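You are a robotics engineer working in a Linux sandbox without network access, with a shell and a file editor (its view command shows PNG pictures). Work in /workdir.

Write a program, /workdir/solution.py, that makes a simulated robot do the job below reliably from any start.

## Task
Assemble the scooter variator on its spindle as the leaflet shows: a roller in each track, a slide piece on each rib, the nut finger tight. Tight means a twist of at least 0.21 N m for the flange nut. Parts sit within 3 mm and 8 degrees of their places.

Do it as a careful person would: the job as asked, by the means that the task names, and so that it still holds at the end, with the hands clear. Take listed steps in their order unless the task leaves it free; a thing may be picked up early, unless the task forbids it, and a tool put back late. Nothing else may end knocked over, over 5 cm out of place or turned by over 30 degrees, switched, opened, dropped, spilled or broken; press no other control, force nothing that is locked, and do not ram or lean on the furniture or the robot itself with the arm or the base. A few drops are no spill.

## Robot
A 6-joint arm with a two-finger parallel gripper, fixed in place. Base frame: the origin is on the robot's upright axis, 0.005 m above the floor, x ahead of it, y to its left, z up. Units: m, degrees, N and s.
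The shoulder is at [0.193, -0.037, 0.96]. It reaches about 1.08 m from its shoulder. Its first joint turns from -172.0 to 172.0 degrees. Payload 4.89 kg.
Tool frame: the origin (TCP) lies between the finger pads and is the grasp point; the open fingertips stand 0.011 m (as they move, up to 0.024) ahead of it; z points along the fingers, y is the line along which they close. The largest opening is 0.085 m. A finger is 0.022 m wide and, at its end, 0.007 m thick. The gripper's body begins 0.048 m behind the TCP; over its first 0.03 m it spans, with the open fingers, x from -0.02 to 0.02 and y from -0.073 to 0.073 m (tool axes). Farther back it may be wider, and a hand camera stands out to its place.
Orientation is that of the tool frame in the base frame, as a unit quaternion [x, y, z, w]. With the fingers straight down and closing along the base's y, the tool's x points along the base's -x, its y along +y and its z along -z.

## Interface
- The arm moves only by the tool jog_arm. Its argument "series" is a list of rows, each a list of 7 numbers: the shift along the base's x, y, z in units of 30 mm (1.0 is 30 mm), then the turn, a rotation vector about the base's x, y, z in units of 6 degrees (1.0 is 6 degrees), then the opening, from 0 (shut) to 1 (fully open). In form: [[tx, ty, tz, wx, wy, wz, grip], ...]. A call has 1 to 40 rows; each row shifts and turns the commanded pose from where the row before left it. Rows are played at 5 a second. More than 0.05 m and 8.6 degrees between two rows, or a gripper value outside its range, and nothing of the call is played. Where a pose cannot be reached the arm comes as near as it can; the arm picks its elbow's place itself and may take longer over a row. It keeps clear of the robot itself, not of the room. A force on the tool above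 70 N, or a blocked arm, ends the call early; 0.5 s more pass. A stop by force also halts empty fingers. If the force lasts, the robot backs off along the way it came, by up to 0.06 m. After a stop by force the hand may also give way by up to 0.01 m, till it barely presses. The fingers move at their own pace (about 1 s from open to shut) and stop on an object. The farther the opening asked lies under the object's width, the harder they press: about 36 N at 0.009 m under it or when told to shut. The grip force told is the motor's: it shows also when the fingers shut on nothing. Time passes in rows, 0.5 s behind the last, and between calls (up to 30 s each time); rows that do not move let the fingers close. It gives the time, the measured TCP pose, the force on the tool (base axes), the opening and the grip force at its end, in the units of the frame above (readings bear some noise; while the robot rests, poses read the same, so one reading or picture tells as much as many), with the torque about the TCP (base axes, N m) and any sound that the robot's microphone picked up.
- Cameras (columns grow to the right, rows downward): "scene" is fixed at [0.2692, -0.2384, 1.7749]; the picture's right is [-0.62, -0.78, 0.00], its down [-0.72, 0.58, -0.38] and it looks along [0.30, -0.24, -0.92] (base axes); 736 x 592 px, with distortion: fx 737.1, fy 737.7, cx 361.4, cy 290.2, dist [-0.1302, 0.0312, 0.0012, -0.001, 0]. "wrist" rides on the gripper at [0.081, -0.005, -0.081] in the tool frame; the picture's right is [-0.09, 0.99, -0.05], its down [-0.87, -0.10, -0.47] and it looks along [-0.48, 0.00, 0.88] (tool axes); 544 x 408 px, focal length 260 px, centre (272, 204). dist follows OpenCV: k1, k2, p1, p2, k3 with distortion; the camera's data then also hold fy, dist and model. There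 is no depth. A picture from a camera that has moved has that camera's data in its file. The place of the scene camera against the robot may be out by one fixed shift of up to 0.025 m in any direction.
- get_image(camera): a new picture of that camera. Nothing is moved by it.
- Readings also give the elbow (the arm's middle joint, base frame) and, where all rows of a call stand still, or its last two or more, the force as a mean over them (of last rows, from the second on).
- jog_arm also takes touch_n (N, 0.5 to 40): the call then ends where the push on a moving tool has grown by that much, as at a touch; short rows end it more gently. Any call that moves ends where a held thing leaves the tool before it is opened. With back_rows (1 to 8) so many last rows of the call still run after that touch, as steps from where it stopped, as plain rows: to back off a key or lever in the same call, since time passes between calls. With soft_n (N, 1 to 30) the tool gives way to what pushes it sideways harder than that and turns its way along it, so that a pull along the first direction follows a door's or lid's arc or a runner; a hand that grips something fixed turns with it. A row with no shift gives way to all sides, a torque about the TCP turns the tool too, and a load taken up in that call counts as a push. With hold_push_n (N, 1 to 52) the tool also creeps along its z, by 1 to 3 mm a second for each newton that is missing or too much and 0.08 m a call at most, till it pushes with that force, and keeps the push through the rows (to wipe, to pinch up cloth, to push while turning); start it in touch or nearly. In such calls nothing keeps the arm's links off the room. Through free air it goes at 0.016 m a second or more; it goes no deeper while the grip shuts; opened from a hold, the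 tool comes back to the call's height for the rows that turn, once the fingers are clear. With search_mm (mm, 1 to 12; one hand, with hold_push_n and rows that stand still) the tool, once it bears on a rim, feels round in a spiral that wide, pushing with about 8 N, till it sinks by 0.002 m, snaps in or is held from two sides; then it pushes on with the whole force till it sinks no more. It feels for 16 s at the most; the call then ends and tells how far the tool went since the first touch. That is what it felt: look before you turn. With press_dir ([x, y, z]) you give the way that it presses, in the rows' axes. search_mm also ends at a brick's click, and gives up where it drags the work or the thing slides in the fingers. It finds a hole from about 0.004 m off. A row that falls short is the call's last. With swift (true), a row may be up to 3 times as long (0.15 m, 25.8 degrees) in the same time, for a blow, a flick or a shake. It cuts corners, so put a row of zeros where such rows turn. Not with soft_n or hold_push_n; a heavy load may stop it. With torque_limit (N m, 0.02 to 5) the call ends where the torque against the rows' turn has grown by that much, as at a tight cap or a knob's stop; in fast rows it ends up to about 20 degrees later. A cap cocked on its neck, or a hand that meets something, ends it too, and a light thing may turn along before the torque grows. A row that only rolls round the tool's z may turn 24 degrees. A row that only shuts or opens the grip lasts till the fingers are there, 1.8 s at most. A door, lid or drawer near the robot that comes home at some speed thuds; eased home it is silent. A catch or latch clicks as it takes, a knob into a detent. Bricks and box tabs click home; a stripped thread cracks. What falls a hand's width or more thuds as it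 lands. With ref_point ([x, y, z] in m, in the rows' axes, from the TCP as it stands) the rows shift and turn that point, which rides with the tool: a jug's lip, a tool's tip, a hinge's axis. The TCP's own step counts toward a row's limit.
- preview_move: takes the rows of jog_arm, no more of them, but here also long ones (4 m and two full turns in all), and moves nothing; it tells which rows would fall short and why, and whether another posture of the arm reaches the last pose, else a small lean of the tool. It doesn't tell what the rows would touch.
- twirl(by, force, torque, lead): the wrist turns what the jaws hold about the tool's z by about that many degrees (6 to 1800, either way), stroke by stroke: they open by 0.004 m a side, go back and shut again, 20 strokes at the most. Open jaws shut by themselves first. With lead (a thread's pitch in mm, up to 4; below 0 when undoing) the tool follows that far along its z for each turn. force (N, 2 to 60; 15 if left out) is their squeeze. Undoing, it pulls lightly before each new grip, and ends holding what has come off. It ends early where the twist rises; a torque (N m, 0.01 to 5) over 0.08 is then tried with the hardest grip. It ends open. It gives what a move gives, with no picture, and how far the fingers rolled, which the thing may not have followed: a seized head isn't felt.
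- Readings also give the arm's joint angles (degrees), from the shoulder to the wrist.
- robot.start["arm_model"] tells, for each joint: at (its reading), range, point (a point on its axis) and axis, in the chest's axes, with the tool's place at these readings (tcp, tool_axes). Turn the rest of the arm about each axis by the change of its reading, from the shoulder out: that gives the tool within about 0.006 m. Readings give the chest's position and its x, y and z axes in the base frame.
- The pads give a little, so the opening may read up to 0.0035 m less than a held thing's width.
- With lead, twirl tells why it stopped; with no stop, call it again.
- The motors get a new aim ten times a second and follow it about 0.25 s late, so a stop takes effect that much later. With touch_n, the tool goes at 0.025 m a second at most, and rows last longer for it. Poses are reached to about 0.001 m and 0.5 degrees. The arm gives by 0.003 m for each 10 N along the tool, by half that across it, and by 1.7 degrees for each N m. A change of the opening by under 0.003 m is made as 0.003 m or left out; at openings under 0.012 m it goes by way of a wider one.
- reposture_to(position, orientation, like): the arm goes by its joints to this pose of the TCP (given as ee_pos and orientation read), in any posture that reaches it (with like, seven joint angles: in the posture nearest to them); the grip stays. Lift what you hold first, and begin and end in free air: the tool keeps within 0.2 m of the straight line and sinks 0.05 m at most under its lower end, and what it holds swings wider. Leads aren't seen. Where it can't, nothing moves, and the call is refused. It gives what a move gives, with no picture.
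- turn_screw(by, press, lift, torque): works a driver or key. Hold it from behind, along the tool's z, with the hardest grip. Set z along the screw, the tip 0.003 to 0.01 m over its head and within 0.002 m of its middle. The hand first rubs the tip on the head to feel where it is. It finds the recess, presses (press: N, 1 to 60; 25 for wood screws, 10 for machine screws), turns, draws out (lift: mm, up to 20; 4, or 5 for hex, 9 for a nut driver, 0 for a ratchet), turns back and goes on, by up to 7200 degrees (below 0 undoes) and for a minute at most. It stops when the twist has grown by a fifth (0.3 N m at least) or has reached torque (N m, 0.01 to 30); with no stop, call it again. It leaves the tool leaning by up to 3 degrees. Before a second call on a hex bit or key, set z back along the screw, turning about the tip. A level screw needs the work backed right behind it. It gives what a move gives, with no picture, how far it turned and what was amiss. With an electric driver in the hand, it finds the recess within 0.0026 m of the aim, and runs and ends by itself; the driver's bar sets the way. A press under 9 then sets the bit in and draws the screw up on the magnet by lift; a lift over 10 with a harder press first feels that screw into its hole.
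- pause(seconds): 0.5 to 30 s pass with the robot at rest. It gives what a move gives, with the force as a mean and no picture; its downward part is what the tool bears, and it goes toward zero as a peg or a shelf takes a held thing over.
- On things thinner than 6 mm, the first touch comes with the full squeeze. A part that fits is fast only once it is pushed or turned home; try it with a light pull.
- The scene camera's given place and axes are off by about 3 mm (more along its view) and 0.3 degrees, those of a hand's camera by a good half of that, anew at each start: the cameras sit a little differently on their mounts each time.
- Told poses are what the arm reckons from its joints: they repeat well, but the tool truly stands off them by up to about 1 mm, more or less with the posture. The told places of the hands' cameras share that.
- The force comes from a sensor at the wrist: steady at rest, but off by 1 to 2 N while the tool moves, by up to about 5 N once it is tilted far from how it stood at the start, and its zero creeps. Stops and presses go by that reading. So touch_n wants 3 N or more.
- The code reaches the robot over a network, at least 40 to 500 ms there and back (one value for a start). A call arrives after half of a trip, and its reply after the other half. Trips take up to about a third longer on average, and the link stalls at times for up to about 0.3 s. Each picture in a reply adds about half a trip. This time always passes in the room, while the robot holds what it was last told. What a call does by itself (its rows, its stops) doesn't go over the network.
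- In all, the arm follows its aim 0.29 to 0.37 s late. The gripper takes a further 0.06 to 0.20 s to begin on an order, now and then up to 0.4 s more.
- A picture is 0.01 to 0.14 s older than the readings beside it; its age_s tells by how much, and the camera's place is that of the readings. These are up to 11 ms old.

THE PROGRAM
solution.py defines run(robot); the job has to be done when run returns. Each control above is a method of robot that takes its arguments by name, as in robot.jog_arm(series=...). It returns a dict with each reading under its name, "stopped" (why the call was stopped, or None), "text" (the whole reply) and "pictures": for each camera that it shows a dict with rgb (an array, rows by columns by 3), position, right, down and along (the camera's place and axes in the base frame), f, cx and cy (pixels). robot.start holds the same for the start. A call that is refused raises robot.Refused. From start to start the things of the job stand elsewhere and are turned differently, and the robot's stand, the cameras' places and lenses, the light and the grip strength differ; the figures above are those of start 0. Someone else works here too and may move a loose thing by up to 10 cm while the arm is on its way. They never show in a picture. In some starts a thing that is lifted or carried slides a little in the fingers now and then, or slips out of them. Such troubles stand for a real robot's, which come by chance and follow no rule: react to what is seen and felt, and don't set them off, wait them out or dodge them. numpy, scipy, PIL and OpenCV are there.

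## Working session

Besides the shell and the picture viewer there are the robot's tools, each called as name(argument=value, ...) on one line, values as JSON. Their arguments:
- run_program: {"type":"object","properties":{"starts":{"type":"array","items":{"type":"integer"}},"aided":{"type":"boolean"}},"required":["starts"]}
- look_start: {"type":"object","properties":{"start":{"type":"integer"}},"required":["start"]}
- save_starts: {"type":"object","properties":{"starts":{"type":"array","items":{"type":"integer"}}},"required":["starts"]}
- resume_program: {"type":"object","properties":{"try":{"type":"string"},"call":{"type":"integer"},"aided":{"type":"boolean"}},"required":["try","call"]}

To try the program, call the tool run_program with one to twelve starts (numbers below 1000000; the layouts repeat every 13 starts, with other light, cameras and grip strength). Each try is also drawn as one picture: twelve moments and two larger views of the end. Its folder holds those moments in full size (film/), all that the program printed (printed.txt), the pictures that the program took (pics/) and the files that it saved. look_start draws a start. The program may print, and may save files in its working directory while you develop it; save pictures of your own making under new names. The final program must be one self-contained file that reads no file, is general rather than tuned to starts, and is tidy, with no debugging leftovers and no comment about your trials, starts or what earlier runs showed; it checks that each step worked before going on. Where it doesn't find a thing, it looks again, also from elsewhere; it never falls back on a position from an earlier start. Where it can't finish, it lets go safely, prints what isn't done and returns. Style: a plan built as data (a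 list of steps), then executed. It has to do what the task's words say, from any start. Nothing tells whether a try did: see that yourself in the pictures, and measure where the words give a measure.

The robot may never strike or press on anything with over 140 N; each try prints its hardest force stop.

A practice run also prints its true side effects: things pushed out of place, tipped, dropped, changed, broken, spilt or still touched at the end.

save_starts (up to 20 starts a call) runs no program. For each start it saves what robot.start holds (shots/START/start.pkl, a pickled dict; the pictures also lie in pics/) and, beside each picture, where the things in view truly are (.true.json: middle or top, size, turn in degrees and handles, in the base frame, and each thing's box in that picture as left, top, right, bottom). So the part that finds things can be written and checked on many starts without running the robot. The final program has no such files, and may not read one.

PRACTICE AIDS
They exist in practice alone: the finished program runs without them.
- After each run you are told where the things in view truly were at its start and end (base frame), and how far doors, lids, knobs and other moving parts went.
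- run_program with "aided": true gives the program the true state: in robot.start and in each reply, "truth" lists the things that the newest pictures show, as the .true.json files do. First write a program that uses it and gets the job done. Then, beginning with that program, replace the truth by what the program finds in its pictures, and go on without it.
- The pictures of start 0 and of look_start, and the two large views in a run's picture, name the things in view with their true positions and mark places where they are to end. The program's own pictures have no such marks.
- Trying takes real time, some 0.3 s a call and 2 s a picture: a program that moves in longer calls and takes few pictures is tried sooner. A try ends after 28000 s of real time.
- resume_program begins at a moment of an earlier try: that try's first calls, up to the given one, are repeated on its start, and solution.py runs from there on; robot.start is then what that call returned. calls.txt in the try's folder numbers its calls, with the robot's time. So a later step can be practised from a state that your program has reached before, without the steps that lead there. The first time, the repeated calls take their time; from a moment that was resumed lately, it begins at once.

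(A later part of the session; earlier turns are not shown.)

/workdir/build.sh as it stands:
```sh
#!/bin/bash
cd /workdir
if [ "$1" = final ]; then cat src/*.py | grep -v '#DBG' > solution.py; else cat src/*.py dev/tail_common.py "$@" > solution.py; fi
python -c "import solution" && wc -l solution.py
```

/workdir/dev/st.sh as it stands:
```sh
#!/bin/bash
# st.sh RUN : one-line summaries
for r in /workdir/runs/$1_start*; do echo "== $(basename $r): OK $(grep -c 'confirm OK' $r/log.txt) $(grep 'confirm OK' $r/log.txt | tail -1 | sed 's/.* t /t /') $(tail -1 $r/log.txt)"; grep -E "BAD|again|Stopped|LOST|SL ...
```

```bash
cd /workdir && cat src/a_geom.py src/b_shapes.py
```

```text
"""Assembles the scooter variator on its spindle, in the leaflet's order.

Lengths are millimetres and angles degrees, in the robot's base frame. Each part has an
edge model at nominal size; poses, the common scale, all heights and the hand camera's
mounting error are measured anew by fitting those models to pictures.
"""
import itertools
from collections import Counter
from contextlib import suppress
from dataclasses import dataclass, replace
from functools import partial

import cv2
import numpy as np
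from scipy.optimize import linprog
from scipy.spatial import ConvexHull
from scipy.spatial.transform import Rotation

EX, EY, UP = np.eye(3)


class Failed(Exception):
    """A step cannot be finished."""


# ------------------------------------------------------------------ geometry

def unit(v):
    return v / np.maximum(np.linalg.norm(v, axis=-1, keepdims=True), 1e-9)


def wrap(angle, period=360.0):
    return (angle + period / 2) % period - period / 2


def heading(angle):
    return np.array([np.cos(np.radians(angle)), np.sin(np.radians(angle)), 0.0])


COMPASS = np.array([heading(a) for a in np.arange(7.5, 360, 15)])


def bearing(v):
    return float(np.degrees(np.arctan2(v[1], v[0])))


def apart(a, b):
    """Horizontal distance."""
    return float(np.hypot(a[0] - b[0], a[1] - b[1]))


def angle_between(a, b):
    return float(np.degrees(np.arctan2(np.linalg.norm(np.cross(a, b)), a @ b)))


def turn(rotvec):
    return cv2.Rodrigues(np.radians(np.asarray(rotvec, float)))[0]


def rotvec_of(matrix):
    return Rotation.from_matrix(matrix).as_rotvec(degrees=True)


def swing(a, b):
    """The shortest rotation that takes direction a to direction b."""
    return turn(unit(np.cross(a, b)) * angle_between(a, b))


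def downward(yaw):
    """Tool axes with the fingers down and the hand camera looking toward the bearing yaw."""
    return turn(UP * yaw) @ np.diag([-1.0, 1.0, -1.0])


def lean_and_yaw(axes):
    """Splits tool axes so that axes = turn(lean) @ downward(yaw)."""
    lean = swing(-UP, axes[:, 2])
    return rotvec_of(lean), bearing(-lean.T @ axes[:, 0])


class Pose:
    def __init__(self, p, axes=None):
        self.p = np.array(p, float)
        self.axes = np.eye(3) if axes is None else axes

    def __matmul__(self, other):
        return Pose(self.to_world(other.p), self.axes @ other.axes)

    def inverse(self):
        return Pose(-self.p @ self.axes, self.axes.T)

    def to_world(self, points):
        return np.asarray(points) @ self.axes.T + self.p

    def to_local(self, points):
        return (points - self.p) @ self.axes

    def shifted(self, by):
        return Pose(self.p + by, self.axes)

    @property
    def yaw(self):
        return bearing(self.axes[:, 0])

    @property
    def tilt(self):
        return angle_between(self.axes[:, 2], UP)


@dataclass
class Solid:
    """A prism with a rounded rectangular section, standing on its pose's origin."""
    pose: Pose
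    height: float
    radius: float = 0.0
    half: tuple = (0.0, 0.0)
    bore: float = -np.inf

    def placed(self, pose, scale):
        return Solid(pose @ Pose(self.pose.p * scale, self.pose.axes), self.height * scale,
                     self.radius * scale, (self.half[0] * scale, self.half[1] * scale), self.bore * scale)

    def rims(self):
        """Points round its lower and upper rim."""
        section = COMPASS * self.radius + np.sign(COMPASS) * [*self.half, 0]
        return self.pose.to_world(np.vstack([section, section + UP * self.height]))

    def distance(self, points):
        """Signed distance of points from the solid."""
        def outside(a, b):
            return np.hypot(np.maximum(a, 0), np.maximum(b, 0)) + np.minimum(np.maximum(a, b), 0)

        q = self.pose.to_local(points)
        section = outside(abs(q[..., 0]) - self.half[0], abs(q[..., 1]) - self.half[1])
        return outside(np.maximum(section - self.radius, self.bore - section),
                       abs(q[..., 2] - self.height / 2) - self.height / 2)


def cylinder(radius, low, high, at=(0, 0), bore=-np.inf):
    return Solid(Pose([at[0], at[1], low]), high - low, radius, bore=bore)


def clearance(points, solids, enough=30.0):
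    """The least distance between the points and the solids, capped at enough."""
    centre = points.mean(0)
    spread = np.linalg.norm(points - centre, axis=1).max()
    least = enough
    for solid in solids:
        if solid.distance(centre) - spread < least:
            least = min(least, solid.distance(points).min())
    return float(least)


# ------------------------------------------------------------------ models of the parts
# An edge sample is a row: point, tangent, the normals of its two faces, kind, weight and
# its lighter side as seen from above (1 left, -1 right, 0 either).

SHARP, OUTLINE = 0, 1


def line(a, b, first=UP, second=UP, kind=SHARP, weight=1.0, step=1.6, light=0):
    a, b = np.array(a, float), np.array(b, float)
    count = max(2, int(np.linalg.norm(b - a) / step))
    points = a + (b - a) * np.linspace(0, 1, count + 2)[1:-1, None]
    return np.c_[points, np.tile([*unit(b - a), *first, *second, kind, weight, light], (count, 1))]


def strip(a, b, half, step):
    """Both edges of a narrow, light top face that runs along x."""
    return np.vstack([line(a + EY * half * side, b + EY * half * side, step=step, light=-side)
                      for side in (-1, 1)])


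def circle(radius, z, face=UP, side=0, kind=SHARP, weight=1.0, count=24, arc=(0, 360), at=(0, 0), light=0):
    """A level circle between a flat face and a wall that faces out (side 1) or in (-1)."""
    out = np.array([heading(a) for a in np.linspace(*arc, 2 * count + 1)[1::2]])
    flat = np.tile(face, (count, 1))
    return np.c_[out * radius + [*at, z], np.cross(UP, out), flat, out * side if side else flat,
                 np.tile([kind, weight, light], (count, 1))]


def around(count, edges, start=0.0):
    """The edges repeated evenly about the z axis."""
    edges = np.vstack(edges)
    return np.vstack([np.c_[(edges[:, :12].reshape(-1, 3) @ turn(UP * a).T).reshape(-1, 12),
                            edges[:, 12:]] for a in start + np.arange(count) * 360 / count])


def barrel(radius, low, high, weight=1.0, step=2.0):
    """The outline of an upright cylinder's wall."""
    return around(40, [line([radius, 0, low], [radius, 0, high], heading(-4.5), heading(4.5),
                            OUTLINE, weight, step)])


def box(half):
    edges = []
    for i, j, k in ((0, 1, 2), (1, 2, 0), (2, 0, 1)):
        for a, b in itertools.product((-1, 1), repeat=2):
            first, second, along = a * np.eye(3)[i], b * np.eye(3)[j], np.eye(3)[k]
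            edges.append(line((first + second - along) * half, (first + second + along) * half,
                              first, second))
    return np.vstack(edges)


def block(half, low, high, at=(0, 0), yaw=0.0):
    return Solid(Pose([at[0], at[1], low], turn(UP * yaw)), high - low, 0, half)


STANDING, LYING, SIDEWAYS, INVERTED = np.eye(3), turn(EX * 90), turn(EY * 90), turn(EX * 180)


@dataclass(eq=False)
class Kind:
    """A kind of part. Its z axis is its axis of symmetry, upright when it stands."""
    name: str
    edges: np.ndarray
    solids: list              # the last one is what the pads take hold of
    bite: float = 0.0         # how far the fingertips go down over it
    offset: float = 0.0       # how far from the pads' middle it is held for fitting
    rests: tuple = ((STANDING, 0),)   # ways to lie, each with the turn after which it looks the same
    rings: tuple = ()         # radius and height over the bench of the circles that give it away
    colour: tuple = None      # mix of red, green and blue in which it alone stands out
    centred: bool = True      # whether the spindle goes through it

    def __post_init__(self):
        self.edges = np.vstack(self.edges)
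        points = self.edges[:, :3]
        self.radius = np.hypot(points[:, 0], points[:, 1]).max()
        self.large = bool(self.radius > 20)       # small parts may lie on it
        self.low = min(s.pose.p[2] for s in self.solids)
        self.high = max(s.pose.p[2] + s.height for s in self.solids)


BASE_HALF, BASE_TOP, BOLT_AT, DISC_TOP, SPINDLE_TOP = 62.0, 5.6, 52.3, 38.0, 95.8
TRACK_FLOOR, RIM_TOP, HUB_TOP, HUB_RADIUS, RIB_TOP = 10.7, 28.4, 31.1, 13.3, 38.0
ROLLER_RADIUS, ROLLER_HALF = 7.5, 6.2
SLIDER_HALF, SLOT_HALF, SLOT_TOP = np.array([5.72, 4.8, 8.0]), 1.65, 1.3
NOTCH_INNER, NOTCH_HALF = 30.1, 5.25
ROLLER_AT, SLIDER_AT = 22.0, 36.6     # from the spindle's axis
RAMP_AT = 33.8                        # the upper end of a track, for a roller
GREEN = (-1.6, 1.4, 0.2)

BASE = Kind("spindle base", [
    circle(45.9, 28.6, count=72), circle(4.65, SPINDLE_TOP, count=16), barrel(5.7, 42, 80, step=4),
    around(4, [line([BASE_HALF, -55, BASE_TOP], [BASE_HALF, 55, BASE_TOP], weight=0.6, step=6),
               circle(5.0, 10.5, count=10, at=(BOLT_AT, BOLT_AT))])],
    [block((BASE_HALF, BASE_HALF), 0, BASE_TOP), cylinder(46, 0, 29),
     cylinder(36, 0, 33), cylinder(20, 0, DISC_TOP), cylinder(6, 0, SPINDLE_TOP),
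     *(cylinder(6.5, 0, 10.5, (a * BOLT_AT, b * BOLT_AT)) for a in (-1, 1) for b in (-1, 1))])
BOARD = Kind("parts board", [
    around(2, [line([80, -100, 10], [80, 100, 10], step=6), line([-80, 100, 10], [80, 100, 10], step=6)])],
    [block((80, 100), 0, 10), block((20.5, 3.5), 0, 20, (55, -70)),
     *(block((71, 2.2), 0, 12.5, (0, y)) for y in (7, 23, 62, 78))])
BUSH = Kind("drive bush", [
    circle(9.45, 33.1, UP, 1, count=32), circle(6.0, 32.2), barrel(9.55, 0, 33, step=2.5),
    circle(9.45, 0.1, -UP, 1, count=32), circle(6.0, 1.0, -UP)],
    [cylinder(9.6, 0, 33.2)], bite=18, rests=((STANDING, 0), (LYING, 180)),
    rings=((9.5, 33), (6.35, 33)))
PULLEY = Kind("sliding pulley", [
    circle(45.9, RIM_TOP, count=60, light=1), circle(43.0, RIM_TOP, count=48, light=-1),
    circle(9.8, HUB_TOP, light=-1),
    around(6, [strip([inner, y, low], [outer, y, high], 0.87, 2.4) for y in (-7.65, 7.65)
               for inner, low, outer, high in ((15, 16.5, 23, 16.5), (26, 16.7, 41, 24.5))], start=30),
    around(3, [strip([35.5, 0, 37.1], [43.3, 0, 37.1], 1.1, 1.2)]
           + [line([x, y, low], [x, y, 36.1], EX * out, EY * np.sign(y), OUTLINE, step=2.5)
              for x, low, out in ((34.5, 18, -1), (43.6, 29, 1)) for y in (-1.35, 1.35)])],
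    [cylinder(46, 0, 16), *(cylinder(46, 0, top, bore=r) for r, top in ((31, 19), (37, 22), (43.3, RIM_TOP))),
     *(block((4.75, 1.35), 0, RIB_TOP, heading(a) * 39.25, a) for a in (0, 120, 240)),
     cylinder(HUB_RADIUS, 16, HUB_TOP)], bite=12, rests=((STANDING, 120),),
    rings=((45.9, RIM_TOP), (12.6, HUB_TOP), (9.8, HUB_TOP)))
ROLLER = Kind("roller", [
    *(circle(ROLLER_RADIUS - 0.4, ROLLER_HALF * end, UP * end, 1, OUTLINE) for end in (1, -1)),
    barrel(ROLLER_RADIUS, -ROLLER_HALF, ROLLER_HALF, step=1.3)],
    [cylinder(ROLLER_RADIUS, -ROLLER_HALF, ROLLER_HALF)], bite=4.4, offset=9.5,
    rests=((LYING, 180), (STANDING, 0)), colour=GREEN, centred=False)
PLATE = Kind("ramp plate", [
    circle(12.25, 13.0), circle(5.9, 13.0, count=16),
    around(3, [circle(42, 3.0, count=20, arc=(9, 111)),
               line([NOTCH_INNER, -NOTCH_HALF, 3.0], [NOTCH_INNER, NOTCH_HALF, 3.0]),
               *(line([NOTCH_INNER, y, 3.0], [41.5, y, 3.0]) for y in (-NOTCH_HALF, NOTCH_HALF))])],
    [cylinder(42, 0, 3.0), cylinder(12.25, 3.0, 13.1)], bite=8.2, rests=((STANDING, 120),),
    rings=((42, 3.0), (12.25, 13.0), (5.9, 13.0)))
SLIDER = Kind("slide piece", [box(SLIDER_HALF)],
              [block(SLIDER_HALF[:2], -SLIDER_HALF[2], SLIDER_HALF[2])], bite=6.5,
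              rests=((STANDING, 180), (LYING, 180), (SIDEWAYS, 180)), centred=False)
WASHER = Kind("thrust washer", [
    *(circle(12.4, 1.35 * end, UP * end, 1, OUTLINE, count=40) for end in (1, -1)),
    *(circle(6.4, 1.35 * end, UP * end, -1, OUTLINE) for end in (1, -1))],
    [cylinder(12.5, -1.4, 1.4)], bite=2.7, rests=((STANDING, 0), (LYING, 180)),
    rings=((12.4, 4), (6.4, 4)))
NUT = Kind("flange nut", [
    circle(11.95, 1.9, side=1, count=32, weight=0.7), circle(6.1, 12.6),
    around(6, [line([9.0, -5.2, 12.6], [9.0, 5.2, 12.6], UP, EX, step=2),
               line([9.0, 5.2, 2.2], [9.0, 5.2, 12.6], EX, heading(60), OUTLINE, step=2)]),
    circle(11.95, 0, -UP, count=32), circle(6.4, 0, -UP)],
    [cylinder(12, 0, 2.2), cylinder(9.2, 2.2, 12.6)], bite=8.4,
    rests=((STANDING, 60), (INVERTED, 60), (turn(EY * 105), 360)),
    rings=((6.1, 12.6), (9.4, 12.6), (12, 2)))


@dataclass(eq=False)
class Part:
    kind: Kind
    pose: Pose
    scale: float
    quality: float = 0.0      # share of the model's visible edges found in the pictures

    def at(self, pose):
        return Part(self.kind, pose, self.scale)

    def solids(self):
        return [s.placed(self.pose, self.scale) for s in self.kind.solids]

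    def centre(self):
        return self.pose.to_world(UP * (self.kind.low + self.kind.high) / 2 * self.scale)

    def hull(self):
        return np.vstack([solid.rims() for solid in self.solids()])

    def foot(self):
        return self.hull()[:, 2].min()

    def turned(self, rotation):
        """The same part, turned about its centre."""
        centre = self.centre()
        return self.at(Pose(centre + rotation @ (self.pose.p - centre), rotation @ self.pose.axes))

    def resting(self, spot):
        """The same part, shifted so that it rests on the spot."""
        return self.at(self.pose.shifted(spot - [*self.centre()[:2], self.foot()]))

    def upmost(self):
        """The direction in the part that would be straight up if it lay on a level surface."""
        axes = self.pose.axes
        if self.kind is not SLIDER and abs(axes[2, 2]) < 0.7:
            return unit(UP - axes[:, 2] * axes[2, 2])
        index = abs(axes[2]).argmax() if self.kind is SLIDER else 2
        return axes[:, index] * np.sign(axes[2, index])

    def levelled(self):
        return self.turned(swing(self.upmost(), UP))


def ways_to_lie(kind, scale, spot):
    """The part on the spot, on each of its faces and turned every way."""
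    return [Part(kind, Pose(spot, turn(UP * yaw) @ rest), scale).resting(spot)
            for rest, period in kind.rests for yaw in range(0, max(period, 1), 5 if kind.large else 15)]


def ways_to_lodge(kind, scale, spot):
    """The part at every slant, sunk more or less into uneven ground."""
    return [Part(kind, Pose(spot, axes), scale).resting(spot - UP * sunk)
            for axes, sunk in zip(Rotation.random(200, 0).as_matrix(), itertools.cycle((0, 2.5, 5)))]


# ------------------------------------------------------------------ model of the hand

FULL_OPENING, PAD_HALF, PAD_THICK = 85.0, 11.0, 7.0
WRIST_RADIUS = 45.0


def tip_reach(opening):
    """How far the fingertips stand ahead of the TCP; the fingers swing on parallel links."""
    return float(np.sqrt(57.5 ** 2 - (opening / 2 - 5.5) ** 2)) - 33.3


def finger_slabs(opening):
    """One finger as slabs, each between two sections: z, half width in x, inner y, outer y."""
    tip, y = tip_reach(opening), opening / 2
    pad = [(tip - back, PAD_HALF, y, y + PAD_THICK) for back in (0, 14, 37)]
    links = [(tip - 6, 7, y, y + 10.5), (tip - 10, 7, y, y + 13), (tip - 22, 7, y, y + 13),
             (tip - 37, 7, y, y + 13), (tip - 41, 19.5, y, y + 16), (tip - 49, 19.5, y, y + 32),
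             (-62, 19.5, 0, max(63, y + 32)), (-80, 19.5, 0, 68)]
    return [*zip(pad, pad[1:]), *zip(links, links[1:])]


def finger_points(opening):
    """Points on both fingers and their links, in the tool frame."""
    levels = np.vstack([np.linspace(a, b, 2, endpoint=False) for a, b in finger_slabs(opening)])
    return np.array([[x * half, side * y, z] for z, half, inner, outer in levels
                     for x in (-1, -0.5, 0, 0.5, 1) for y in (inner, outer) for side in (-1, 1)])


def swept_tips(opening, width):
    """Points close together on the area that the fingertips sweep as they shut on that width."""
    return np.array([[x, side * y, tip_reach(max(width, 2 * (y - PAD_THICK)))] for side in (-1, 1)
                     for x in np.linspace(-PAD_HALF, PAD_HALF, 11)
                     for y in np.linspace(width / 2, opening / 2 + PAD_THICK, 6)])


def body_points():
    """Points on the hand's body, its camera and the arm's last link, in the tool frame."""
    camera = itertools.product(range(58, 103, 11), range(-22, 23, 11), (-64, -104))
    plug = itertools.product((-62, -51), range(-18, 19, 12), (-82, -120))
    return np.vstack([*(COMPASS * 42 + UP * z for z in (-80, -105, -130, -180)), list(camera), list(plug)])


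BODY_POINTS = body_points()
```

```bash
cd /workdir && cat src/c_vision.py src/d_arm.py
```

```text
# ------------------------------------------------------------------ pictures and model fitting

CHANNELS = np.array([[0.33, 0.34, 0.33], [0.9, 0, -0.9], [-0.6, 1.2, -0.6]], np.float32)
FAINT_EDGE = 2.5              # grey levels per pixel


def sample(image, pixels, how=cv2.INTER_LINEAR):
    """The image's values at a two-dimensional array of pixel positions."""
    return cv2.remap(image, np.ascontiguousarray(pixels, np.float32), None, how)


class View:
    """A picture with its camera. For the hand camera, mount is the camera's pose in the tool."""

    def __init__(self, picture, tool=None, mount=None, opening=FULL_OPENING):
        self.rgb = picture["rgb"]
        self.focal = np.array([picture["f"], picture.get("fy") or picture["f"]], float)
        self.middle = np.array([picture["cx"], picture["cy"]]) - 0.5
        self.distortion = picture.get("dist")
        self.told = camera_pose(picture)
        self.tool, self.mount = tool, mount
        self.free = np.zeros(self.rgb.shape[:2], np.uint8)
        self.free[3:-3, 3:-3] = 1
        if tool is not None:
            self._mask_fingers(opening)

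    @property
    def camera(self):
        return self.told if self.tool is None else self.tool @ self.mount

    def _mask_fingers(self, opening):
        for side, slab in itertools.product((-1, 1), finger_slabs(opening)[:-1]):
            corners = [[x * (half + 1), side * y, z + 0.5] for z, half, inner, outer in slab
                       for x in (-1, 1) for y in (inner - 1, outer + 1.5)]
            outline = self.project(self.tool.to_world(corners)).round().astype(np.int32)
            cv2.fillConvexPoly(self.free, cv2.convexHull(outline), 0)

    def project(self, points):
        q = self.camera.to_local(points)
        flat = np.clip(q[..., :2] / np.maximum(q[..., 2:], 1e-3), -4, 4)
        if self.distortion is not None:
            k1, k2, p1, p2, k3 = self.distortion
            x, y = flat[..., 0], flat[..., 1]
            r2 = x * x + y * y
            gain = 1 + r2 * (k1 + r2 * (k2 + r2 * k3))
            bent = np.stack([x * gain + 2 * p1 * x * y + p2 * (r2 + 2 * x * x),
                             y * gain + 2 * p2 * x * y + p1 * (r2 + 2 * y * y)], -1)
            flat = np.where(r2[..., None] < 2, bent, flat)
        return flat * self.focal + self.middle

    def shows(self, points):
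        """Which points fall in the picture and beside the fingers."""
        return sample(self.free, self.project(np.atleast_2d(points))[None], cv2.INTER_NEAREST)[0] > 0

    def window(self, pixels, margin, colour):
        """Gradients (x, y) around the pixels, with the window's corner."""
        size = np.array(self.rgb.shape[1::-1])
        low = np.clip(pixels.min(0) - margin, 0, size - 8).astype(int)
        high = np.clip(pixels.max(0) + margin, low + 8, size).astype(int)
        cut = np.s_[low[1]:high[1], low[0]:high[0]]
        mix = CHANNELS if colour is None else np.array([colour, [0] * 3, [0] * 3], np.float32)
        image = cv2.GaussianBlur(self.rgb[cut].astype(np.float32) @ mix.T, (0, 0), 0.7)
        free = self.free[cut][..., None]
        return cv2.Scharr(image, -1, 1, 0) / 32 * free, cv2.Scharr(image, -1, 0, 1) / 32 * free, low

    def colours(self, points):
        return sample(self.rgb, self.project(points)[None])[0].astype(float)


def camera_pose(picture):
    axes = np.array([picture["right"], picture["down"], picture["along"]], float).T
    return Pose(np.array(picture["position"]) * 1000, Rotation.from_matrix(axes).as_matrix())


def hidden(points, eye, solids):
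    """Which points the solids hide from the eye."""
    steps = np.r_[np.arange(1.5, 30, 1.5), np.arange(30, 110, 4)]
    rays = points[:, None] + unit(eye - points)[:, None] * steps[:, None]
    middle = rays.mean(0)
    spread = np.linalg.norm(points - points.mean(0), axis=1).max()
    blocked = np.zeros(len(points), bool)
    for solid in solids:
        if solid.distance(middle).min() <= spread:
            blocked |= solid.distance(rays).min(1) < -0.4
    return blocked


def visible_edges(part, view, screens=()):
    """Points, pixels, picture normals, weights and light sides of the edges that the view shows."""
    edges, eye = part.kind.edges, view.camera.p
    sight = unit(part.pose.to_local(eye) - edges[:, :3] * part.scale)
    first, second = (sight * edges[:, 6:9]).sum(1) > 0, (sight * edges[:, 9:12]).sum(1) > 0
    facing = np.where(edges[:, 12] == OUTLINE, first ^ second, first | second)
    edges, sight = edges[facing], sight[facing]
    points = part.pose.to_world(edges[:, :3] * part.scale)
    seen = view.shows(points)
    if seen.any():
        seen &= ~hidden(points, eye, part.solids()[1:] + list(screens))
    points, edges, sight = points[seen], edges[seen], sight[seen]
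    pixels = view.project(points)
    along = unit(view.project(points + 0.1 * edges[:, 3:6] @ part.pose.axes.T) - pixels)
    weights = edges[:, 13] * np.linalg.norm(np.cross(sight, edges[:, 3:6]), axis=1)
    return points, pixels, np.c_[-along[:, 1], along[:, 0]], weights, edges[:, 14]


def edge_field(gx, gy):
    """Edge direction as a doubled-angle vector whose length saturates with contrast."""
    xx, yy, xy = (gx * gx).sum(2), (gy * gy).sum(2), (gx * gy).sum(2)
    power = xx + yy + 1e-6
    return np.dstack([xx - yy, 2 * xy]) / (power + 2 * FAINT_EDGE * np.sqrt(power))[..., None]


def search(guesses, views, reach, step, screens=()):
    """Slides each guess sideways to where its edges match best; returns them best first."""
    grid = np.arange(-int(reach / step), int(reach / step) + 1) * step
    shifts = np.array([[x, y, 0] for x in grid for y in grid if np.hypot(x, y) <= reach + 0.1])
    scores, weight = np.zeros((len(guesses), len(shifts))), np.zeros(len(guesses))
    centre = guesses[0].centre()
    for view in views:
        offsets = view.project(centre + shifts) - view.project(centre)
        if not view.shows(centre + shifts).any():
            continue
        gx, gy, corner = view.window(view.project(guesses[0].hull()), abs(offsets).max() + 30,
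                                     guesses[0].kind.colour)
        directions = cv2.GaussianBlur(edge_field(gx, gy), (0, 0), 0.7)
        for i, guess in enumerate(guesses):
            _, pixels, normals, weights, _ = visible_edges(guess, view, screens)
            if len(pixels):
                x, y = normals.T
                wanted = np.c_[x * x - y * y, 2 * x * y] * weights[:, None]
                found = sample(directions, pixels - corner + offsets[:, None])
                scores[i] += found.reshape(len(shifts), -1) @ wanted.ravel()
                weight[i] += weights.sum()
    scores /= weight[:, None] + 5
    found = [Part(g.kind, g.pose.shifted(shifts[s.argmax()]), g.scale, s.max())
             for g, s in zip(guesses, scores)]
    return sorted(found, key=lambda part: -part.quality)


def match_edges(part, view, span, screens):
    """Looks across each model edge for the picture's edge.

    Returns the points, the pixels that each would move across its edge for a millimetre of
    shift, the offsets found (pixels), how sure each find is, and the samples' weights.
    """
    points, pixels, normals, weights, light = visible_edges(part, view, screens)
    if len(points) < 4:
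        return np.zeros((0, 3)), np.zeros((0, 3)), np.zeros(0), np.zeros(0), np.zeros(0)
    gx, gy, corner = view.window(pixels, span + 6, part.kind.colour)
    steps = np.arange(-span - 0.5, span + 0.6, 0.5)
    probe = pixels[:, None] - corner + normals[:, None] * steps[:, None]
    gx, gy = sample(gx, probe, cv2.INTER_CUBIC), sample(gy, probe, cv2.INTER_CUBIC)
    nx, ny = normals[:, 0, None, None], normals[:, 1, None, None]
    across, along = np.linalg.norm(gx * nx + gy * ny, axis=2), np.linalg.norm(gy * nx - gx * ny, axis=2)
    peak = np.zeros(across.shape, bool)
    peak[:, 1:-1] = (across[:, 1:-1] > across[:, :-2]) & (across[:, 1:-1] >= across[:, 2:])
    strength = np.maximum(across - along, 0) * peak * ((gx * nx + gy * ny)[..., 0] * light[:, None] <= 0)
    best = np.clip((np.sqrt(strength) * np.exp(-0.5 * (steps / span) ** 2)).argmax(1), 1, len(steps) - 2)
    rows = np.arange(len(points))
    before, at, after = (across[rows, best + k] for k in (-1, 0, 1))
    offsets = steps[best] + np.clip(0.25 * (after - before) / np.maximum(2 * at - before - after, 1e-6),
                                    -0.5, 0.5)
    sure = strength[rows, best] ** 2 / (strength[rows, best] ** 2 + FAINT_EDGE ** 2)
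    slopes = np.stack([((view.project(points + 0.1 * e) - pixels) * normals).sum(1) * 10
                       for e in np.eye(3)], 1)
    return points, slopes, offsets, sure, weights


def rate(part, views, screens=()):
    """The share of the part's visible edges that the pictures confirm."""
    found, total = 0.0, 3.0
    for view in views:
        _, _, offsets, sure, weights = match_edges(part, view, 1.5, screens)
        found += (weights * sure * np.exp(-0.5 * (offsets / 0.8) ** 2)).sum()
        total += weights.sum()
    return found / total


def fit(guess, views, screens=(), shift=(5, 5, 0.7), twist=(0.01, 0.01, 10), growth=1e-5,
        frame=np.eye(3), spans=(3, 2, 1.5, 1.5, 1), mount=None):
    """Refines a part's pose on its edges in several views.

    shift, twist (along frame's axes) and growth say how far the guess may be off. With mount,
    the hand camera's pose in the tool is refined too, in place.
    """
    part = guess.at(guess.pose)
    slack = np.r_[shift, np.radians(twist), growth, [] if mount is None else [3, 3, 0.001, .01, .01, .01]]
    gone = np.zeros(len(slack))
    for span in spans:
        matrix, vector = np.diag(slack ** -2.0), -gone / slack ** 2
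        for view in views:
            points, slopes, offsets, sure, weights = match_edges(part, view, span, screens)
            arms = points - part.pose.p
            rows = np.c_[slopes @ frame, np.cross(arms, slopes) @ frame, (arms * slopes).sum(1)]
            if mount is not None:
                rows = np.c_[rows, -slopes @ view.tool.axes,
                             -np.cross(points - view.camera.p, slopes) @ view.tool.axes]
            trusted = rows.T * (2 * weights * sure / (1 + (offsets / (0.45 * span)) ** 2))
            matrix += trusted @ rows
            vector += trusted @ offsets
        change = np.linalg.solve(matrix, vector)
        gone += change
        part.pose = Pose(part.pose.p + frame @ change[:3],
                         turn(np.degrees(frame @ change[3:6])) @ part.pose.axes)
        part.scale *= 1 + change[6]
        if mount is not None:
            mount.p = mount.p + change[7:10]
            mount.axes = turn(np.degrees(change[10:])) @ mount.axes
    part.quality = rate(part, views, screens)
    return part


def best_fit(guesses, views, reach, screens=(), keep=3, step=1.2, **slack):
    """Searches from all guesses, refines the most promising and returns the best."""
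    found = search(guesses, views, reach, step, screens)[:keep]
    return max((fit(part, views, screens, **slack) for part in found), key=lambda part: part.quality)


def peaks(score, spacing, count):
    """Indices of the highest local maxima of a map, best first."""
    score, found = score.astype(np.float32), []
    for _ in range(count):
        row, column = np.unravel_index(score.argmax(), score.shape)
        found.append((row, column))
        cv2.circle(score, (int(column), int(row)), int(spacing), float(score.min()), -1)
    return found


def ring_mean(image, inner, outer):
    """Each pixel's mean over the ring between two radii (pixels)."""
    span = np.arange(-int(outer), int(outer) + 1)
    radius = np.hypot(*np.meshgrid(span, span))
    kernel = ((radius >= inner) & (radius <= outer)).astype(np.float32)
    return cv2.filter2D(image.astype(np.float32), -1, kernel / kernel.sum())


def find_base(view, height):
    """The spindle base in the scene picture, with its y axis turned toward the leaflet."""
    eye, along, cell = view.camera.p, view.camera.axes[:, 2], 4.0
    span = np.arange(-600, 600, cell)
    ground = eye + along * (height - eye[2]) / along[2] + np.dstack(np.broadcast_arrays(*np.meshgrid(span, span), 0))
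    rgb = np.log(sample(view.rgb, view.project(ground + UP * 30)) + 10.0)
    grey, blue = rgb.mean(2), rgb[..., 2] - rgb[..., 0]
    disc, rim = (10 / cell, 40 / cell), (49 / cell, 60 / cell)
    mottle = np.sqrt(np.maximum(ring_mean(grey ** 2, *disc) - ring_mean(grey, *disc) ** 2, 0))
    score = (ring_mean(grey, *disc) - np.maximum(ring_mean(grey, *rim), ring_mean(grey, 65 / cell, 95 / cell))
             - mottle + ring_mean(blue, *rim) - ring_mean(blue, 90 / cell, 110 / cell))
    inside = sample(view.free, view.project(ground + UP * 30), cv2.INTER_NEAREST)
    score[ring_mean(inside, 0, 110 / cell) < 0.9] = score.min()
    base = max((best_fit([Part(BASE, Pose(ground[at], turn(UP * yaw)), scale)
                          for yaw in range(0, 90, 5) for scale in (0.94, 0.98, 1.02, 1.06)],
                         [view], 10, step=2, growth=0.03, shift=(5, 5, 0.01))
                for at in peaks(score, 60 / cell, 3)), key=lambda part: part.quality)

    def whiteness(pose):
        patch = pose.to_world([[x, y, 0] for x in range(-100, 200, 15) for y in range(200, 380, 15)])
        return np.mean(view.colours(patch).min(1) ** 2)

    base.pose = max((base.pose @ Pose([0, 0, 0], turn(UP * a)) for a in (0, 90, 180, 270)), key=whiteness)
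    return base



# ------------------------------------------------------------------ the arm

ROW_SHIFT, ROW_TURN = 30.0, 6.0       # the units of a row
MAX_ROWS, MAX_ROLL = 40, 168.0


class Links:
    """What the arm can reach, from the joint model given at the start."""

    def __init__(self, start):
        model = start["arm_model"]
        point, axis = np.array(model["point"]) * 1000, np.array(model["axis"])
        self.shoulder = point[0] + np.array(start["chest position"]) * 1000
        self.length = sum(np.linalg.norm(np.cross(point[b] - point[a], axis[1])) for a, b in ((1, 3), (3, 4)))
        self.aside = (point[6] - point[0]) @ axis[1]
        self.wrist = abs((point[6] - point[5]) @ axis[5])
        self.hand = (np.array(model["tcp"]) * 1000 - point[5]) @ axis[6]

    def facing(self, tool):
        """The first joint's angle."""
        centre = tool.p - self.hand * tool.axes[:, 2] - self.shoulder
        return bearing(centre) - np.degrees(np.arcsin(min(1, self.aside / np.hypot(*centre[:2]))))

    def roll(self, tool):
        """How far the last joint stands from the middle of its range."""
        return wrap(lean_and_yaw(tool.axes)[1] - self.facing(tool))

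    def wrist_joints(self, tool):
        """The centres of the three wrist joints, from the hand to the forearm."""
        z, side = tool.axes[:, 2], heading(self.facing(tool) + 90)
        return tool.p - np.cumsum([self.hand * z, self.wrist * unit(np.cross(z, side)), self.aside * side], 0)

    def wrist_points(self, tool):
        """Points along the axes of the wrist's housings."""
        joints = self.wrist_joints(tool)
        ways = unit(np.diff(joints, axis=0, prepend=[tool.p]))
        return np.vstack([joints + 18 * ways, joints - 45 * ways])

    def slack(self, tool):
        """How much farther the arm could stretch."""
        return self.length - np.linalg.norm(self.wrist_joints(tool)[-1] - self.shoulder)

    def reaches(self, tool):
        return self.slack(tool) > 8 and abs(self.roll(tool)) < MAX_ROLL

    def nearest(self, tool):
        """The pose, drawn toward the robot and turned until it is within reach."""
        while self.slack(tool) < 10 and apart(tool.p, self.shoulder) > 300:
            tool = tool.shifted(3 * heading(bearing(self.shoulder - tool.p)))
        roll = self.roll(tool)
        return Pose(tool.p, tool.axes @ turn(UP * (roll - np.clip(roll, -MAX_ROLL, MAX_ROLL))))


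class Arm:
    """The arm with its gripper and its hand camera."""

    def __init__(self, robot):
        self.robot, self.links = robot, Links(robot.start)
        self.reading = robot.start
        self.aim, self.asked_opening, self.trail = self.pose, FULL_OPENING, []
        self.told_mount = self.pose.inverse() @ camera_pose(robot.start["pictures"]["wrist"])
        self.mount = self.told_mount.shifted(0)

    @property
    def pose(self):
        return Pose(np.array(self.reading["ee_pos"]) * 1000,
                    Rotation.from_quat(self.reading["orientation"]).as_matrix())

    @property
    def opening(self):
        return float(np.clip(self.reading["opening"] * 1000, 0, FULL_OPENING))

    @property
    def holds(self):
        """Whether something keeps the fingers from closing as far as they were asked to."""
        return self.opening > self.asked_opening + 1.8

    def call(self, control, aim=None, **arguments):
        """Runs one of the robot's controls; returns why it stopped early, if it did.

        The arm lands with some scatter round the commanded pose, so each reading corrects
        what is known of that pose only in part.
        """
        self.reading = getattr(self.robot, control)(**arguments)
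        self.aim = self.pose
        if aim is not None and not self.reading["stopped"]:
            shift, twist = self.aim.p - aim.p, rotvec_of(self.aim.axes @ aim.axes.T)
            if np.linalg.norm(shift) < 1.5 and np.linalg.norm(twist) < 1:
                self.aim = Pose(aim.p + 0.3 * shift, turn(0.3 * twist) @ aim.axes)
        return self.reading["stopped"]

    def _row(self, shift=(0, 0, 0), rotvec=(0, 0, 0)):
        return [*(float(s / ROW_SHIFT) for s in shift), *(float(r / ROW_TURN) for r in rotvec),
                float(np.clip(self.asked_opening / FULL_OPENING, 0, 1))]

    def way(self, start, goal, pace):
        """Poses a row apart along a straight line, with the hand turning the way that its last joint allows."""
        (lean, yaw), (end_lean, _) = lean_and_yaw(start.axes), lean_and_yaw(goal.axes)
        links = self.links
        spin = wrap(links.facing(goal) - links.facing(start)) + links.roll(goal) - links.roll(start)
        count = 1 + int(max(np.linalg.norm(goal.p - start.p) / pace,
                            (abs(spin) + np.linalg.norm(end_lean - lean)) / min(pace, 8.4)))
        poses = [Pose(start.p + (goal.p - start.p) * t,
                      turn(lean + (end_lean - lean) * t) @ downward(yaw + spin * t))
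                 for t in np.linspace(0, 1, count + 1)]
        poses[1:-1] = [pose if links.slack(pose) > 4 else links.nearest(pose) for pose in poses[1:-1]]
        return poses

    def move(self, *goals, opening=None, pace=40.0, rest=0, **limits):
        """Moves through the goals at pace millimetres or degrees a row; returns why it stopped early."""
        if opening is not None:
            self.asked_opening = opening
        poses = [self.aim]
        for goal in goals:
            poses += self.way(poses[-1], goal, pace)[1:]
        poses += poses[-1:] * rest
        self.trail = poses
        for first in range(0, len(poses) - 1, MAX_ROWS):
            leg = poses[first:first + MAX_ROWS + 1]
            rows = [self._row(b.p - a.p, rotvec_of(b.axes @ a.axes.T)) for a, b in zip(leg, leg[1:])]
            stopped = self.call("jog_arm", leg[-1], series=rows, **limits)
            if stopped:
                return stopped
        return None

    def back_off(self):
        """Goes back a few rows along the way it came."""
        here = np.argmin([np.linalg.norm(pose.p - self.aim.p) + 100 * np.linalg.norm(pose.axes - self.aim.axes)
                          for pose in self.trail])
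        self.move(*self.trail[max(here - 4, 0):max(here, 1)][::-1], pace=15)

    def lower(self, height, force=4.0, pace=2.5):
        """Sinks to that height, or until the hand or its load touches; returns the way left."""
        self.move(self.aim.shifted(UP * (height - self.aim.p[2])), pace=pace, touch_n=force)
        return float(self.pose.p[2] - height)

    def rise(self, by, pace=12.0):
        straight = self.aim.shifted(UP * min(by, 20))
        return self.move(straight, self.links.nearest(self.aim.shifted(UP * by)), pace=pace)

    def settle(self, goal, within):
        """Comes down to the goal, anew until the TCP stands within so much of it along the tool's x and y."""
        self.move(goal, pace=6)
        for attempt in range(10):
            if np.all(abs(goal.to_local(self.pose.p)[:2]) < np.add(within, 0.015 * attempt)):
                break
            self.move(goal.shifted(UP * 2), goal, pace=3)
        _SETTLE.append(attempt)  #DBG

    def grip(self, opening):
        self.move(opening=opening, rest=2)

    def twirl(self, torque, pitch):
        """Screws in what the fingers hold, for some strokes; returns why it stopped. It ends open."""
        stopped = self.call("twirl", by=1800, torque=torque, lead=pitch)
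        self.asked_opening = self.opening
        return stopped

    def look(self):
        picture = self.robot.get_image(camera="wrist")["pictures"]["wrist"]
        seen_from = camera_pose(picture) @ self.told_mount.inverse()
        tool = Pose(0.7 * self.pose.p + 0.3 * seen_from.p, seen_from.axes)
        return View(picture, tool, self.mount, self.opening)
```

```bash
cd /workdir && cat src/f_grips.py; cat dev/tail_common.py dev/tail_drop.py dev/ed.py; ls dev
```

```text
# ------------------------------------------------------------------ grips

# Tilts of the hand about the line along which it closes; the camera's side sinks at those below zero.
# Taken at one end of this range and set down at the other, a part tips onto its next face.
TILTS = (-35, -20, -10, 0, 10, 20, 33, 48)
SHIFTS = (0, -4, 4, -7, 7)


def slot_evidence(slider, views, screens):
    """How plainly the views show the dark slot where this pose has it: at +x and underneath.

    A face that is seen without it counts against the pose.
    """
    hx, _, hz = SLIDER_HALF
    faces = ((EX, [[hx, 0, z] for z in np.linspace(1.2 - hz, SLOT_TOP - 1.2, 6)]),
             (-UP, [[x, 0, -hz] for x in np.linspace(-1.5, hx - 1, 6)]))
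    evidence = 0.0
    for normal, marks in faces:
        darkness, weight = 0.0, 0.15
        for view in views:
            slot, *legs = (slider.pose.to_world((marks + EY * y) * slider.scale) for y in (0, -3.2, 3.2))
            facing = unit(view.camera.p - slot[0]) @ slider.pose.axes @ normal
            if facing > 0.3 and view.shows(slot).all() and not hidden(slot, view.camera.p, screens).any():
                light = np.minimum(*(view.colours(leg).mean(1) for leg in legs))
                darkness += facing ** 2 * (0.88 - min(1, np.mean(view.colours(slot).mean(1) / (light + 1))))
                weight += facing ** 2
        evidence += darkness / weight
    return evidence


def lies_right(part):
    """Whether the part lies on the face on which it is fitted."""
    upward = part.upmost() @ part.pose.axes[:, 2]
    if part.kind is ROLLER:
        return abs(upward) < 0.5
    return (abs(upward) if part.kind in (BUSH, WASHER) else upward) > 0.5


def squared(held):
    """A part in the tool frame, as the pads set it straight when they close on its flat sides."""
    if held.kind is ROLLER:
        outward = -EX * np.copysign(1, held.pose.p[0])
        return held.at(Pose(held.pose.p, np.c_[outward, -UP, np.cross(UP, outward)]))
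    if held.kind is SLIDER:
        return held.turned(swing(held.pose.axes[:, 1], EY * np.sign(held.pose.axes[1, 1])))
    return held


@dataclass
class Grip:
    cost: float
    axes: np.ndarray          # of the tool
    shift: float              # of the pads' middle from the part's, along the tool's x
    bite: float               # how far the fingertips go down over the part
    up: np.ndarray            # the direction in the part that is to be up when it is set down
    final: bool               # whether the part can be fitted from this grip
    give: float               # how much higher the fingers may stay if something is in their way
    tool: Pose = None
    opening: float = None     # on the way down


def washer_grips(washer):
    """So thin a part is pinched with both fingertips on the ground, best beside what it leans on."""
    whole = WASHER.bite + (washer.levelled().foot() - washer.foot()) / washer.scale
    return [Grip(abs(shift) + cost, downward(yaw), shift, bite, UP, True, 1.2)
            for yaw in range(0, 360, 5) for shift in (*SHIFTS, -9, 9)
            for bite, cost in ((whole, 0), (WASHER.bite, 12))]


def corner_grips(part):
    """The last resort in a tight place: the pads' corners pinch a small part, however it lies."""
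    half, grips = np.ptp(part.solids()[-1].rims() @ part.upmost()) / 2, []
    for yaw, tilt, depth, aside in itertools.product(range(0, 360, 10), (-35, 45), (4, 2, 0), (0, -2.5, 2.5)):
        axes = downward(yaw) @ turn(EY * tilt)
        x, _, z = (heading(yaw) * aside - UP * depth) @ axes
        grips.append(Grip(300 - 10 * depth + 4 * abs(aside), axes, x + np.copysign(PAD_HALF, axes[2, 0]),
                          (half + z) / part.scale, UP, False, 1.0))
    return [] if part.kind.large else grips


def grip_options(part):
    """Ways to hold a part: to fit it, to tip it onto another face, or just to move it."""
    def give(bite):
        return min(0.7 * (bite - 3), 7)

    kind, up, axis = part.kind, part.upmost(), part.pose.axes[:, 2]
    level, on_end, right = swing(UP, up), abs(up @ axis) > 0.5, lies_right(part)
    square = bearing(level.T @ (part.pose.axes[:, 0] if on_end else axis))
    options, rims = washer_grips(part) if kind is WASHER else [], part.solids()[-1].rims()
    for yaw, tilt in itertools.product(range(0, 360, 15), TILTS):
        skew, crosswise = 0.0, False
        if kind is NUT and on_end:
            skew = abs(wrap(yaw - 90, 60))
        elif kind is SLIDER or not on_end:
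            skew = abs(wrap(yaw, 90))
            crosswise = (abs(wrap(yaw, 180)) > 45) != (kind is ROLLER)
        axes = level @ downward(square + yaw) @ turn(EY * tilt)
        cost, then_up = 0.5 * skew + 0.4 * abs(90 - angle_between(axes[:, 1], UP)), up
        if right:
            cost += 0.4 * abs(tilt)
            if not (skew or crosswise or kind is WASHER) and (kind is ROLLER or not tilt):
                options += [Grip(cost, axes, shift, kind.bite, up, True, give(kind.bite))
                            for shift in {kind.offset, -kind.offset}]
            cost += 30
        elif tilt in (TILTS[0], TILTS[-1]):
            then_up = turn(axes[:, 1] * np.copysign(np.ptp(TILTS), tilt)) @ up
            if not on_end and (abs(then_up @ axis) if kind in (BUSH, WASHER) else then_up @ axis) < 0.9:
                continue
            cost += skew
        else:
            cost += 0.4 * abs(tilt) + 40 + 10 * crosswise
        bite = kind.bite if right and not (tilt or kind is ROLLER) else np.ptp(rims @ up) / 2 + 3.5
        options += [Grip(cost + 1.2 * abs(shift), axes, shift, bite, then_up, False, give(bite)) for shift in SHIFTS]
    return options + corner_grips(part)


def placed_grip(part, grip, gap, obstacles):
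    """The grip with the tool's pose and opening, as deep as the obstacles allow, or None."""
    rims, axes = part.solids()[-1].rims(), grip.axes
    opening = np.ptp((rims if lies_right(part) else part.hull()) @ axes[:, 1]) + 2 * gap
    depth = grip.bite * part.scale - np.ptp(rims @ part.upmost()) / 2
    tool = Pose(rims.mean(0) + axes @ [grip.shift, 0, depth - tip_reach(np.ptp(rims @ axes[:, 1]))], axes)
    fingers = tool.to_world(np.vstack([finger_points(opening), swept_tips(opening, opening - 2 * gap)]))
    spare = 0.05 if part.kind is WASHER and grip.final else 0.9
    for lift in np.linspace(0, grip.give, 7):
        room = clearance(fingers + UP * lift, obstacles, 2)
        if room >= spare:
            return replace(grip, tool=tool.shifted(UP * lift), opening=opening)
        if room + grip.give - lift < spare:
            break
    return None


# ---------------------------------------------------------------- DEV ONLY
import pickle as _pickle, time as _time, traceback as _tb
np.set_printoptions(suppress=True, linewidth=170, precision=2)
VIEWS = []
_look = Arm.look
def _logged_look(self):
    v = _look(self); v.index = len(VIEWS)
    VIEWS.append(dict(rgb=cv2.imencode('.png', v.rgb)[1], f=float(v.focal[0]), told=(v.told.p, v.told.axes), tool=(v.tool.p, v.tool.axes), opening=self.opening,
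                      mount=(self.mount.p, self.mount.axes), clock=self.reading['clock'], truth=self.reading.get('truth')))
    return v
Arm.look = _logged_look
def _dump(**extra):
    _pickle.dump(dict(views=VIEWS, **extra), open('views.pkl', 'wb'))
_JOB = []; MARKS = []; _SETTLE = []
def _mark(tag, part, views):
    MARKS.append((tag, part.kind.name, part.pose.p, part.pose.axes, part.scale, part.quality, [v.index for v in views]))
def _after_survey(job): pass
_run = run
import builtins as _b
_LOG = []
def print(*a):
    _LOG.append(' '.join(str(x) for x in a))
    if len(a) == 1 and ('Stopped' in str(a[0]) or 'again' in str(a[0])): _b.print(*a)
def run(robot):
    t = _time.time()
    try:
        _run(robot)
    except Exception:
        _LOG.append(_tb.format_exc()); _b.print(_tb.format_exc()[-300:])
    finally:
        job = _JOB[0]; b = job.bench.base if job.bench else None
        _dump(truth=robot.start.get('truth'), marks=MARKS, mount=(job.arm.mount.p, job.arm.mount.axes), **(dict(base=(b.pose.p, b.pose.axes, b.scale)) if b else {}))
        _LOG.append('real %.0f s, cpu %.0f s' % (_time.time() - t, _time.process_time()))
        open('log.txt', 'w').write('\n'.join(_LOG) + '\n')
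_ASIDE = [0] * 99
_call = Arm.call
_KEYS = set()
def _logged_call(self, control, aim=None, **a):
    r = _call(self, control, aim, **a)
    if not _KEYS: _KEYS.update(self.reading); _KEYS.update(['mean force', 'fingers rolled', 'strokes', 'truth', 'pictures'])
    for k in [k for k in set(self.reading) - _KEYS if not k.startswith(('stop', 'twirl'))]: print('   NOTE', k, str(self.reading[k])[:120], self.reading['clock'])
    if r and 'as much as was asked' not in r and control != 'twirl': print('   STOP', r[:110], self.reading['clock'])
    return r
Arm.call = _logged_call
def _cand(*a): pass
_travel = Handler.travel; _hover = Job.hover; _DROPPED = set(); _RNG = []
def _dropping_hover(self, seats, height, outward=0):
    seat = _hover(self, seats, height, outward); arm = self.arm
    if not _RNG: _RNG.append(np.random.default_rng(int(self.bench.scale * 1e6)))
    rng = _RNG[0]; n = len(self.bench.fitted); kind = self.hand.held.kind
    if n not in _DROPPED:
        _DROPPED.add(n)
        if rng.random() < DROP.get(kind, 0):
            out = heading(rng.uniform(0, 360) if kind.centred else seat.yaw + rng.uniform(-90, 90)) * rng.choice([0, 0, 0, 10, 25, 50])
            arm.move(arm.aim.shifted(out + UP * 2))
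            print('DROP again', kind.name, out.round(), len(VIEWS))
            asked = arm.asked_opening; arm.grip(arm.opening + 5); arm.grip(asked); self.hand.check_load()
    return seat
Job.hover = _dropping_hover
DROP = {BUSH: .5, PULLEY: .35, ROLLER: .2, PLATE: .5, SLIDER: .4, WASHER: .7, NUT: .9}
def sub(f,a,b,n=None):
    f='/workdir/src/'+f+'.py'
    s=open(f).read(); assert a in s,(f,a)
    if n is None: assert s.count(a)==1,(f,a,s.count(a))
    open(f,'w').write(s.replace(a,b))
def between(f,a,b,new):
    f='/workdir/src/'+f+'.py'
    s=open(f).read(); i=s.index(a); j=s.index(b,i+1) if b else len(s)
    open(f,'w').write(s[:i]+new+s[j:])
ba0.py
ba1.py
ba2.py
base0.py
cam.py
crop.py
ed.py
lib.py
m1.py
m2.py
m3.py
m4.py
marks.py
meas.py
mont.py
s_pulley.py
s_washer.py
shape.py
st.sh
t1.py
t_again.py
t_board.py
t_detect.py
t_drops.py
t_finger.py
t_grips.py
t_notch.py
t_novel.py
t_pul.py
t_rain.py
t_remark.py
t_scene.py
t_stack.py
t_stock.py
t_tilt.py
t_true.py
t_washer_col.py
t_x.py
t_zoom.py
tail_aside.py
tail_common.py
tail_drop.py
tail_exp.py
tail_poke.py
tail_rain.py
tail_resume.py
tail_survey.py
tail_touch.py
tail_washer.py
```

```bash
cd /workdir && ./build.sh; N=40 dev/st.sh 024 | sed -n '/start30/,/start33/p'; cat dev/marks.py; cat dev/lib.py | head -60
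```

```text
2061 solution.py
== 024_start30: OK 14 t 1563.2 real 1252 s, cpu 231 s
  set down [ 45.   120.     8.39] left 1.5 lean [0. 0. 0.] drop 0.8
sliding pulley over the bush: the sliding pulley is not where it was seen; trying again
DROP again sliding pulley [20. 15.  0.] 31
LOST None 203.1 [-15.77  18.53 157.76]
sliding pulley over the bush: the part slipped out of the fingers; trying again
  not level 0.47
  set down [-120.   -120.      6.87] left 0.9 lean [ 4. -9.  0.] drop 0.2
DROP again ramp plate [0. 0. 0.] 89
LOST None 607.1 [ -0.06  -0.25 142.76]
ramp plate over the ribs: the part slipped out of the fingers; trying again
  search seat again  plate [95, 96] q 0.76 [ 0.18 -0.2  74.92] tilt 0
  in hand 104 [ 0.02 -0.    1.39] [-0.    2.74  0.06] q 0.20 0.65 px 1.7 open 10.1 SLID
DROP again slide piece [-19.  16.   0.] 112
LOST None 771.1 [-15.19 -59.43 128.96]
slide piece 2 onto a rib: the part slipped out of the fingers; trying again
  search seat again  piece [118, 119] q 0.44 [-33.44  17.81  80.37] tilt 4
  search seat again  piece [120, 121] q 0.40 [  0.79 -37.48  75.59] tilt 5
  search seat again  piece [128, 129] q 0.42 [-33.26  17.95  78.9 ] tilt 3
slide piece 3 onto a rib: the slide piece is not where it was seen; trying again
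  search seat again  piece [138, 139] q 0.41 [-33.75  17.05  79.44] tilt 3
  set down [ 45.   120.     5.04] left 7.2 lean [10. -0.  0.] drop 6.5
LOST stopped in row 19: the held thing left the tool; the commanded pose is now the measured one 989.6 [ 36.21 107.28  79.86]
slide piece 3 onto a rib: the part slipped out of the fingers; trying again
  set down [ 45.   120.     8.39] left 1.6 lean [9. 5. 0.] drop 0.9
DROP again thrust washer [0. 0. 0.] 166
LOST None 1148.6 [ -0.56   3.93 139.46]
thrust washer onto the spindle: the part slipped out of the fingers; trying again
thrust washer onto the spindle: the thrust washer is not where it was seen; trying again
  search seat again washer [180, 181] q 0.48 [ 0.38 -1.41 99.38] tilt 9
thrust washer onto the spindle: the thrust washer is not where it was seen; trying again
  search seat again washer [190, 191] q 0.51 [ 0.8  -1.34 99.23] tilt 9
  in hand 195 [-0.44 -0.06 -0.7 ] [-0.   -3.11  1.31] q 0.27 0.61 px 1.7 open 24.8 SLID
thrust washer onto the spindle: the part has turned in the fingers; trying again
  set down [  30.   -120.      1.47] left -0.2 lean [-26.   8.   0.] drop 18.1
== 024_start33: OK 14 t 1455.1 real 1199 s, cpu 183 s
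from lib import *
KINDS={k.name:k for k in (BUSH,PULLEY,ROLLER,PLATE,SLIDER,WASHER,NUT,BASE)}
def marks(d): return [(m[0],Part(KINDS[m[1]],Pose(m[2],m[3]),m[4],m[5]),m[6]) for m in d['marks']]
if __name__=='__main__':
    ims=[]; Z=int(os.environ.get('Z',260))
    for a in sys.argv[1:]:
        if 'start' in a: d=load(a); continue
        a=a.split('-')
        for i in range(int(a[0]),int(a[-1])+1):
            ms=[m for m in marks(d) if i in m[2]]
            if ms:
                tag,p,_=ms[0]; ims.append(overlay(p,d['views'][i],Z,margin=8 if p.kind.large else int(os.environ.get("M",30)),text=f'{i} {tag} {p.quality:.2f}'))
            else: ims.append(cv2.putText(cv2.resize(d['views'][i].rgb[...,::-1],(Z,Z*3//4)),str(i),(3,14),0,0.45,(0,255,255),1))
    mont(ims,min(5,len(ims)),'v/a.png')
import glob,sys,os,pickle,json,time
sys.path.insert(0,'/workdir')
exec(compile(''.join(open(f).read() for f in sorted(glob.glob('/workdir/src/*.py'))),'solution','exec'))
from dev.mont import mont
from dev.cam import start,truth
np.set_printoptions(suppress=True,linewidth=160,precision=2)
def overlay(parts,view,size=300,screens=(),margin=10,gamma=0.8,text=''):
    if not isinstance(parts,list): parts=[parts]
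    u=view.project(parts[0].hull()); c=(u.min(0)+u.max(0))/2; h=max(np.ptp(u,axis=0))/2+margin; z=size/2/h
    im=cv2.warpAffine(np.ascontiguousarray(view.rgb[...,::-1]),np.array([[z,0,(h-c[0])*z],[0,z,(h-c[1])*z]]),(size,size),flags=cv2.INTER_CUBIC)
    im=(255*(im/255)**gamma).astype(np.uint8)
    for p in parts:
        for q in (visible_edges(p,view,screens)[1]-c+h)*z: cv2.circle(im,(int(round(q[0])),int(round(q[1]))),1 if size>=250 else 0,(0,0,255),-1)
    cv2.putText(im,text,(3,14),0,0.45,(0,255,255),1)
    return im
def load(run):
    d=pickle.load(open(f'/workdir/runs/{run}/views.pkl','rb'))
    mount=Pose(*(d.get('mount') or d['views'][-1]['mount'])); vs=[]
    for x in d['views']:
        rgb=cv2.imdecode(x['rgb'],1); p,a=x['told']
        v=View(dict(rgb=rgb,f=x['f'],cx=272,cy=204,position=p/1000,right=a[:,0],down=a[:,1],along=a[:,2]),Pose(*x['tool']),mount,x['opening'])
        v.truth=x['truth']; v.clock=x['clock']; v.opening=x['opening']; v.index=len(vs); vs.append(v)
    d['views']=vs; d['mount']=mount
    if 'base' in d: d['base']=Part(BASE,Pose(*d['base'][:2]),d['base'][2])
    return d
SURVEYS={s:('007' if s in (3,8) else '008')+f'_start{s}' for s in range(13)}
def _cand(*a): pass
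```

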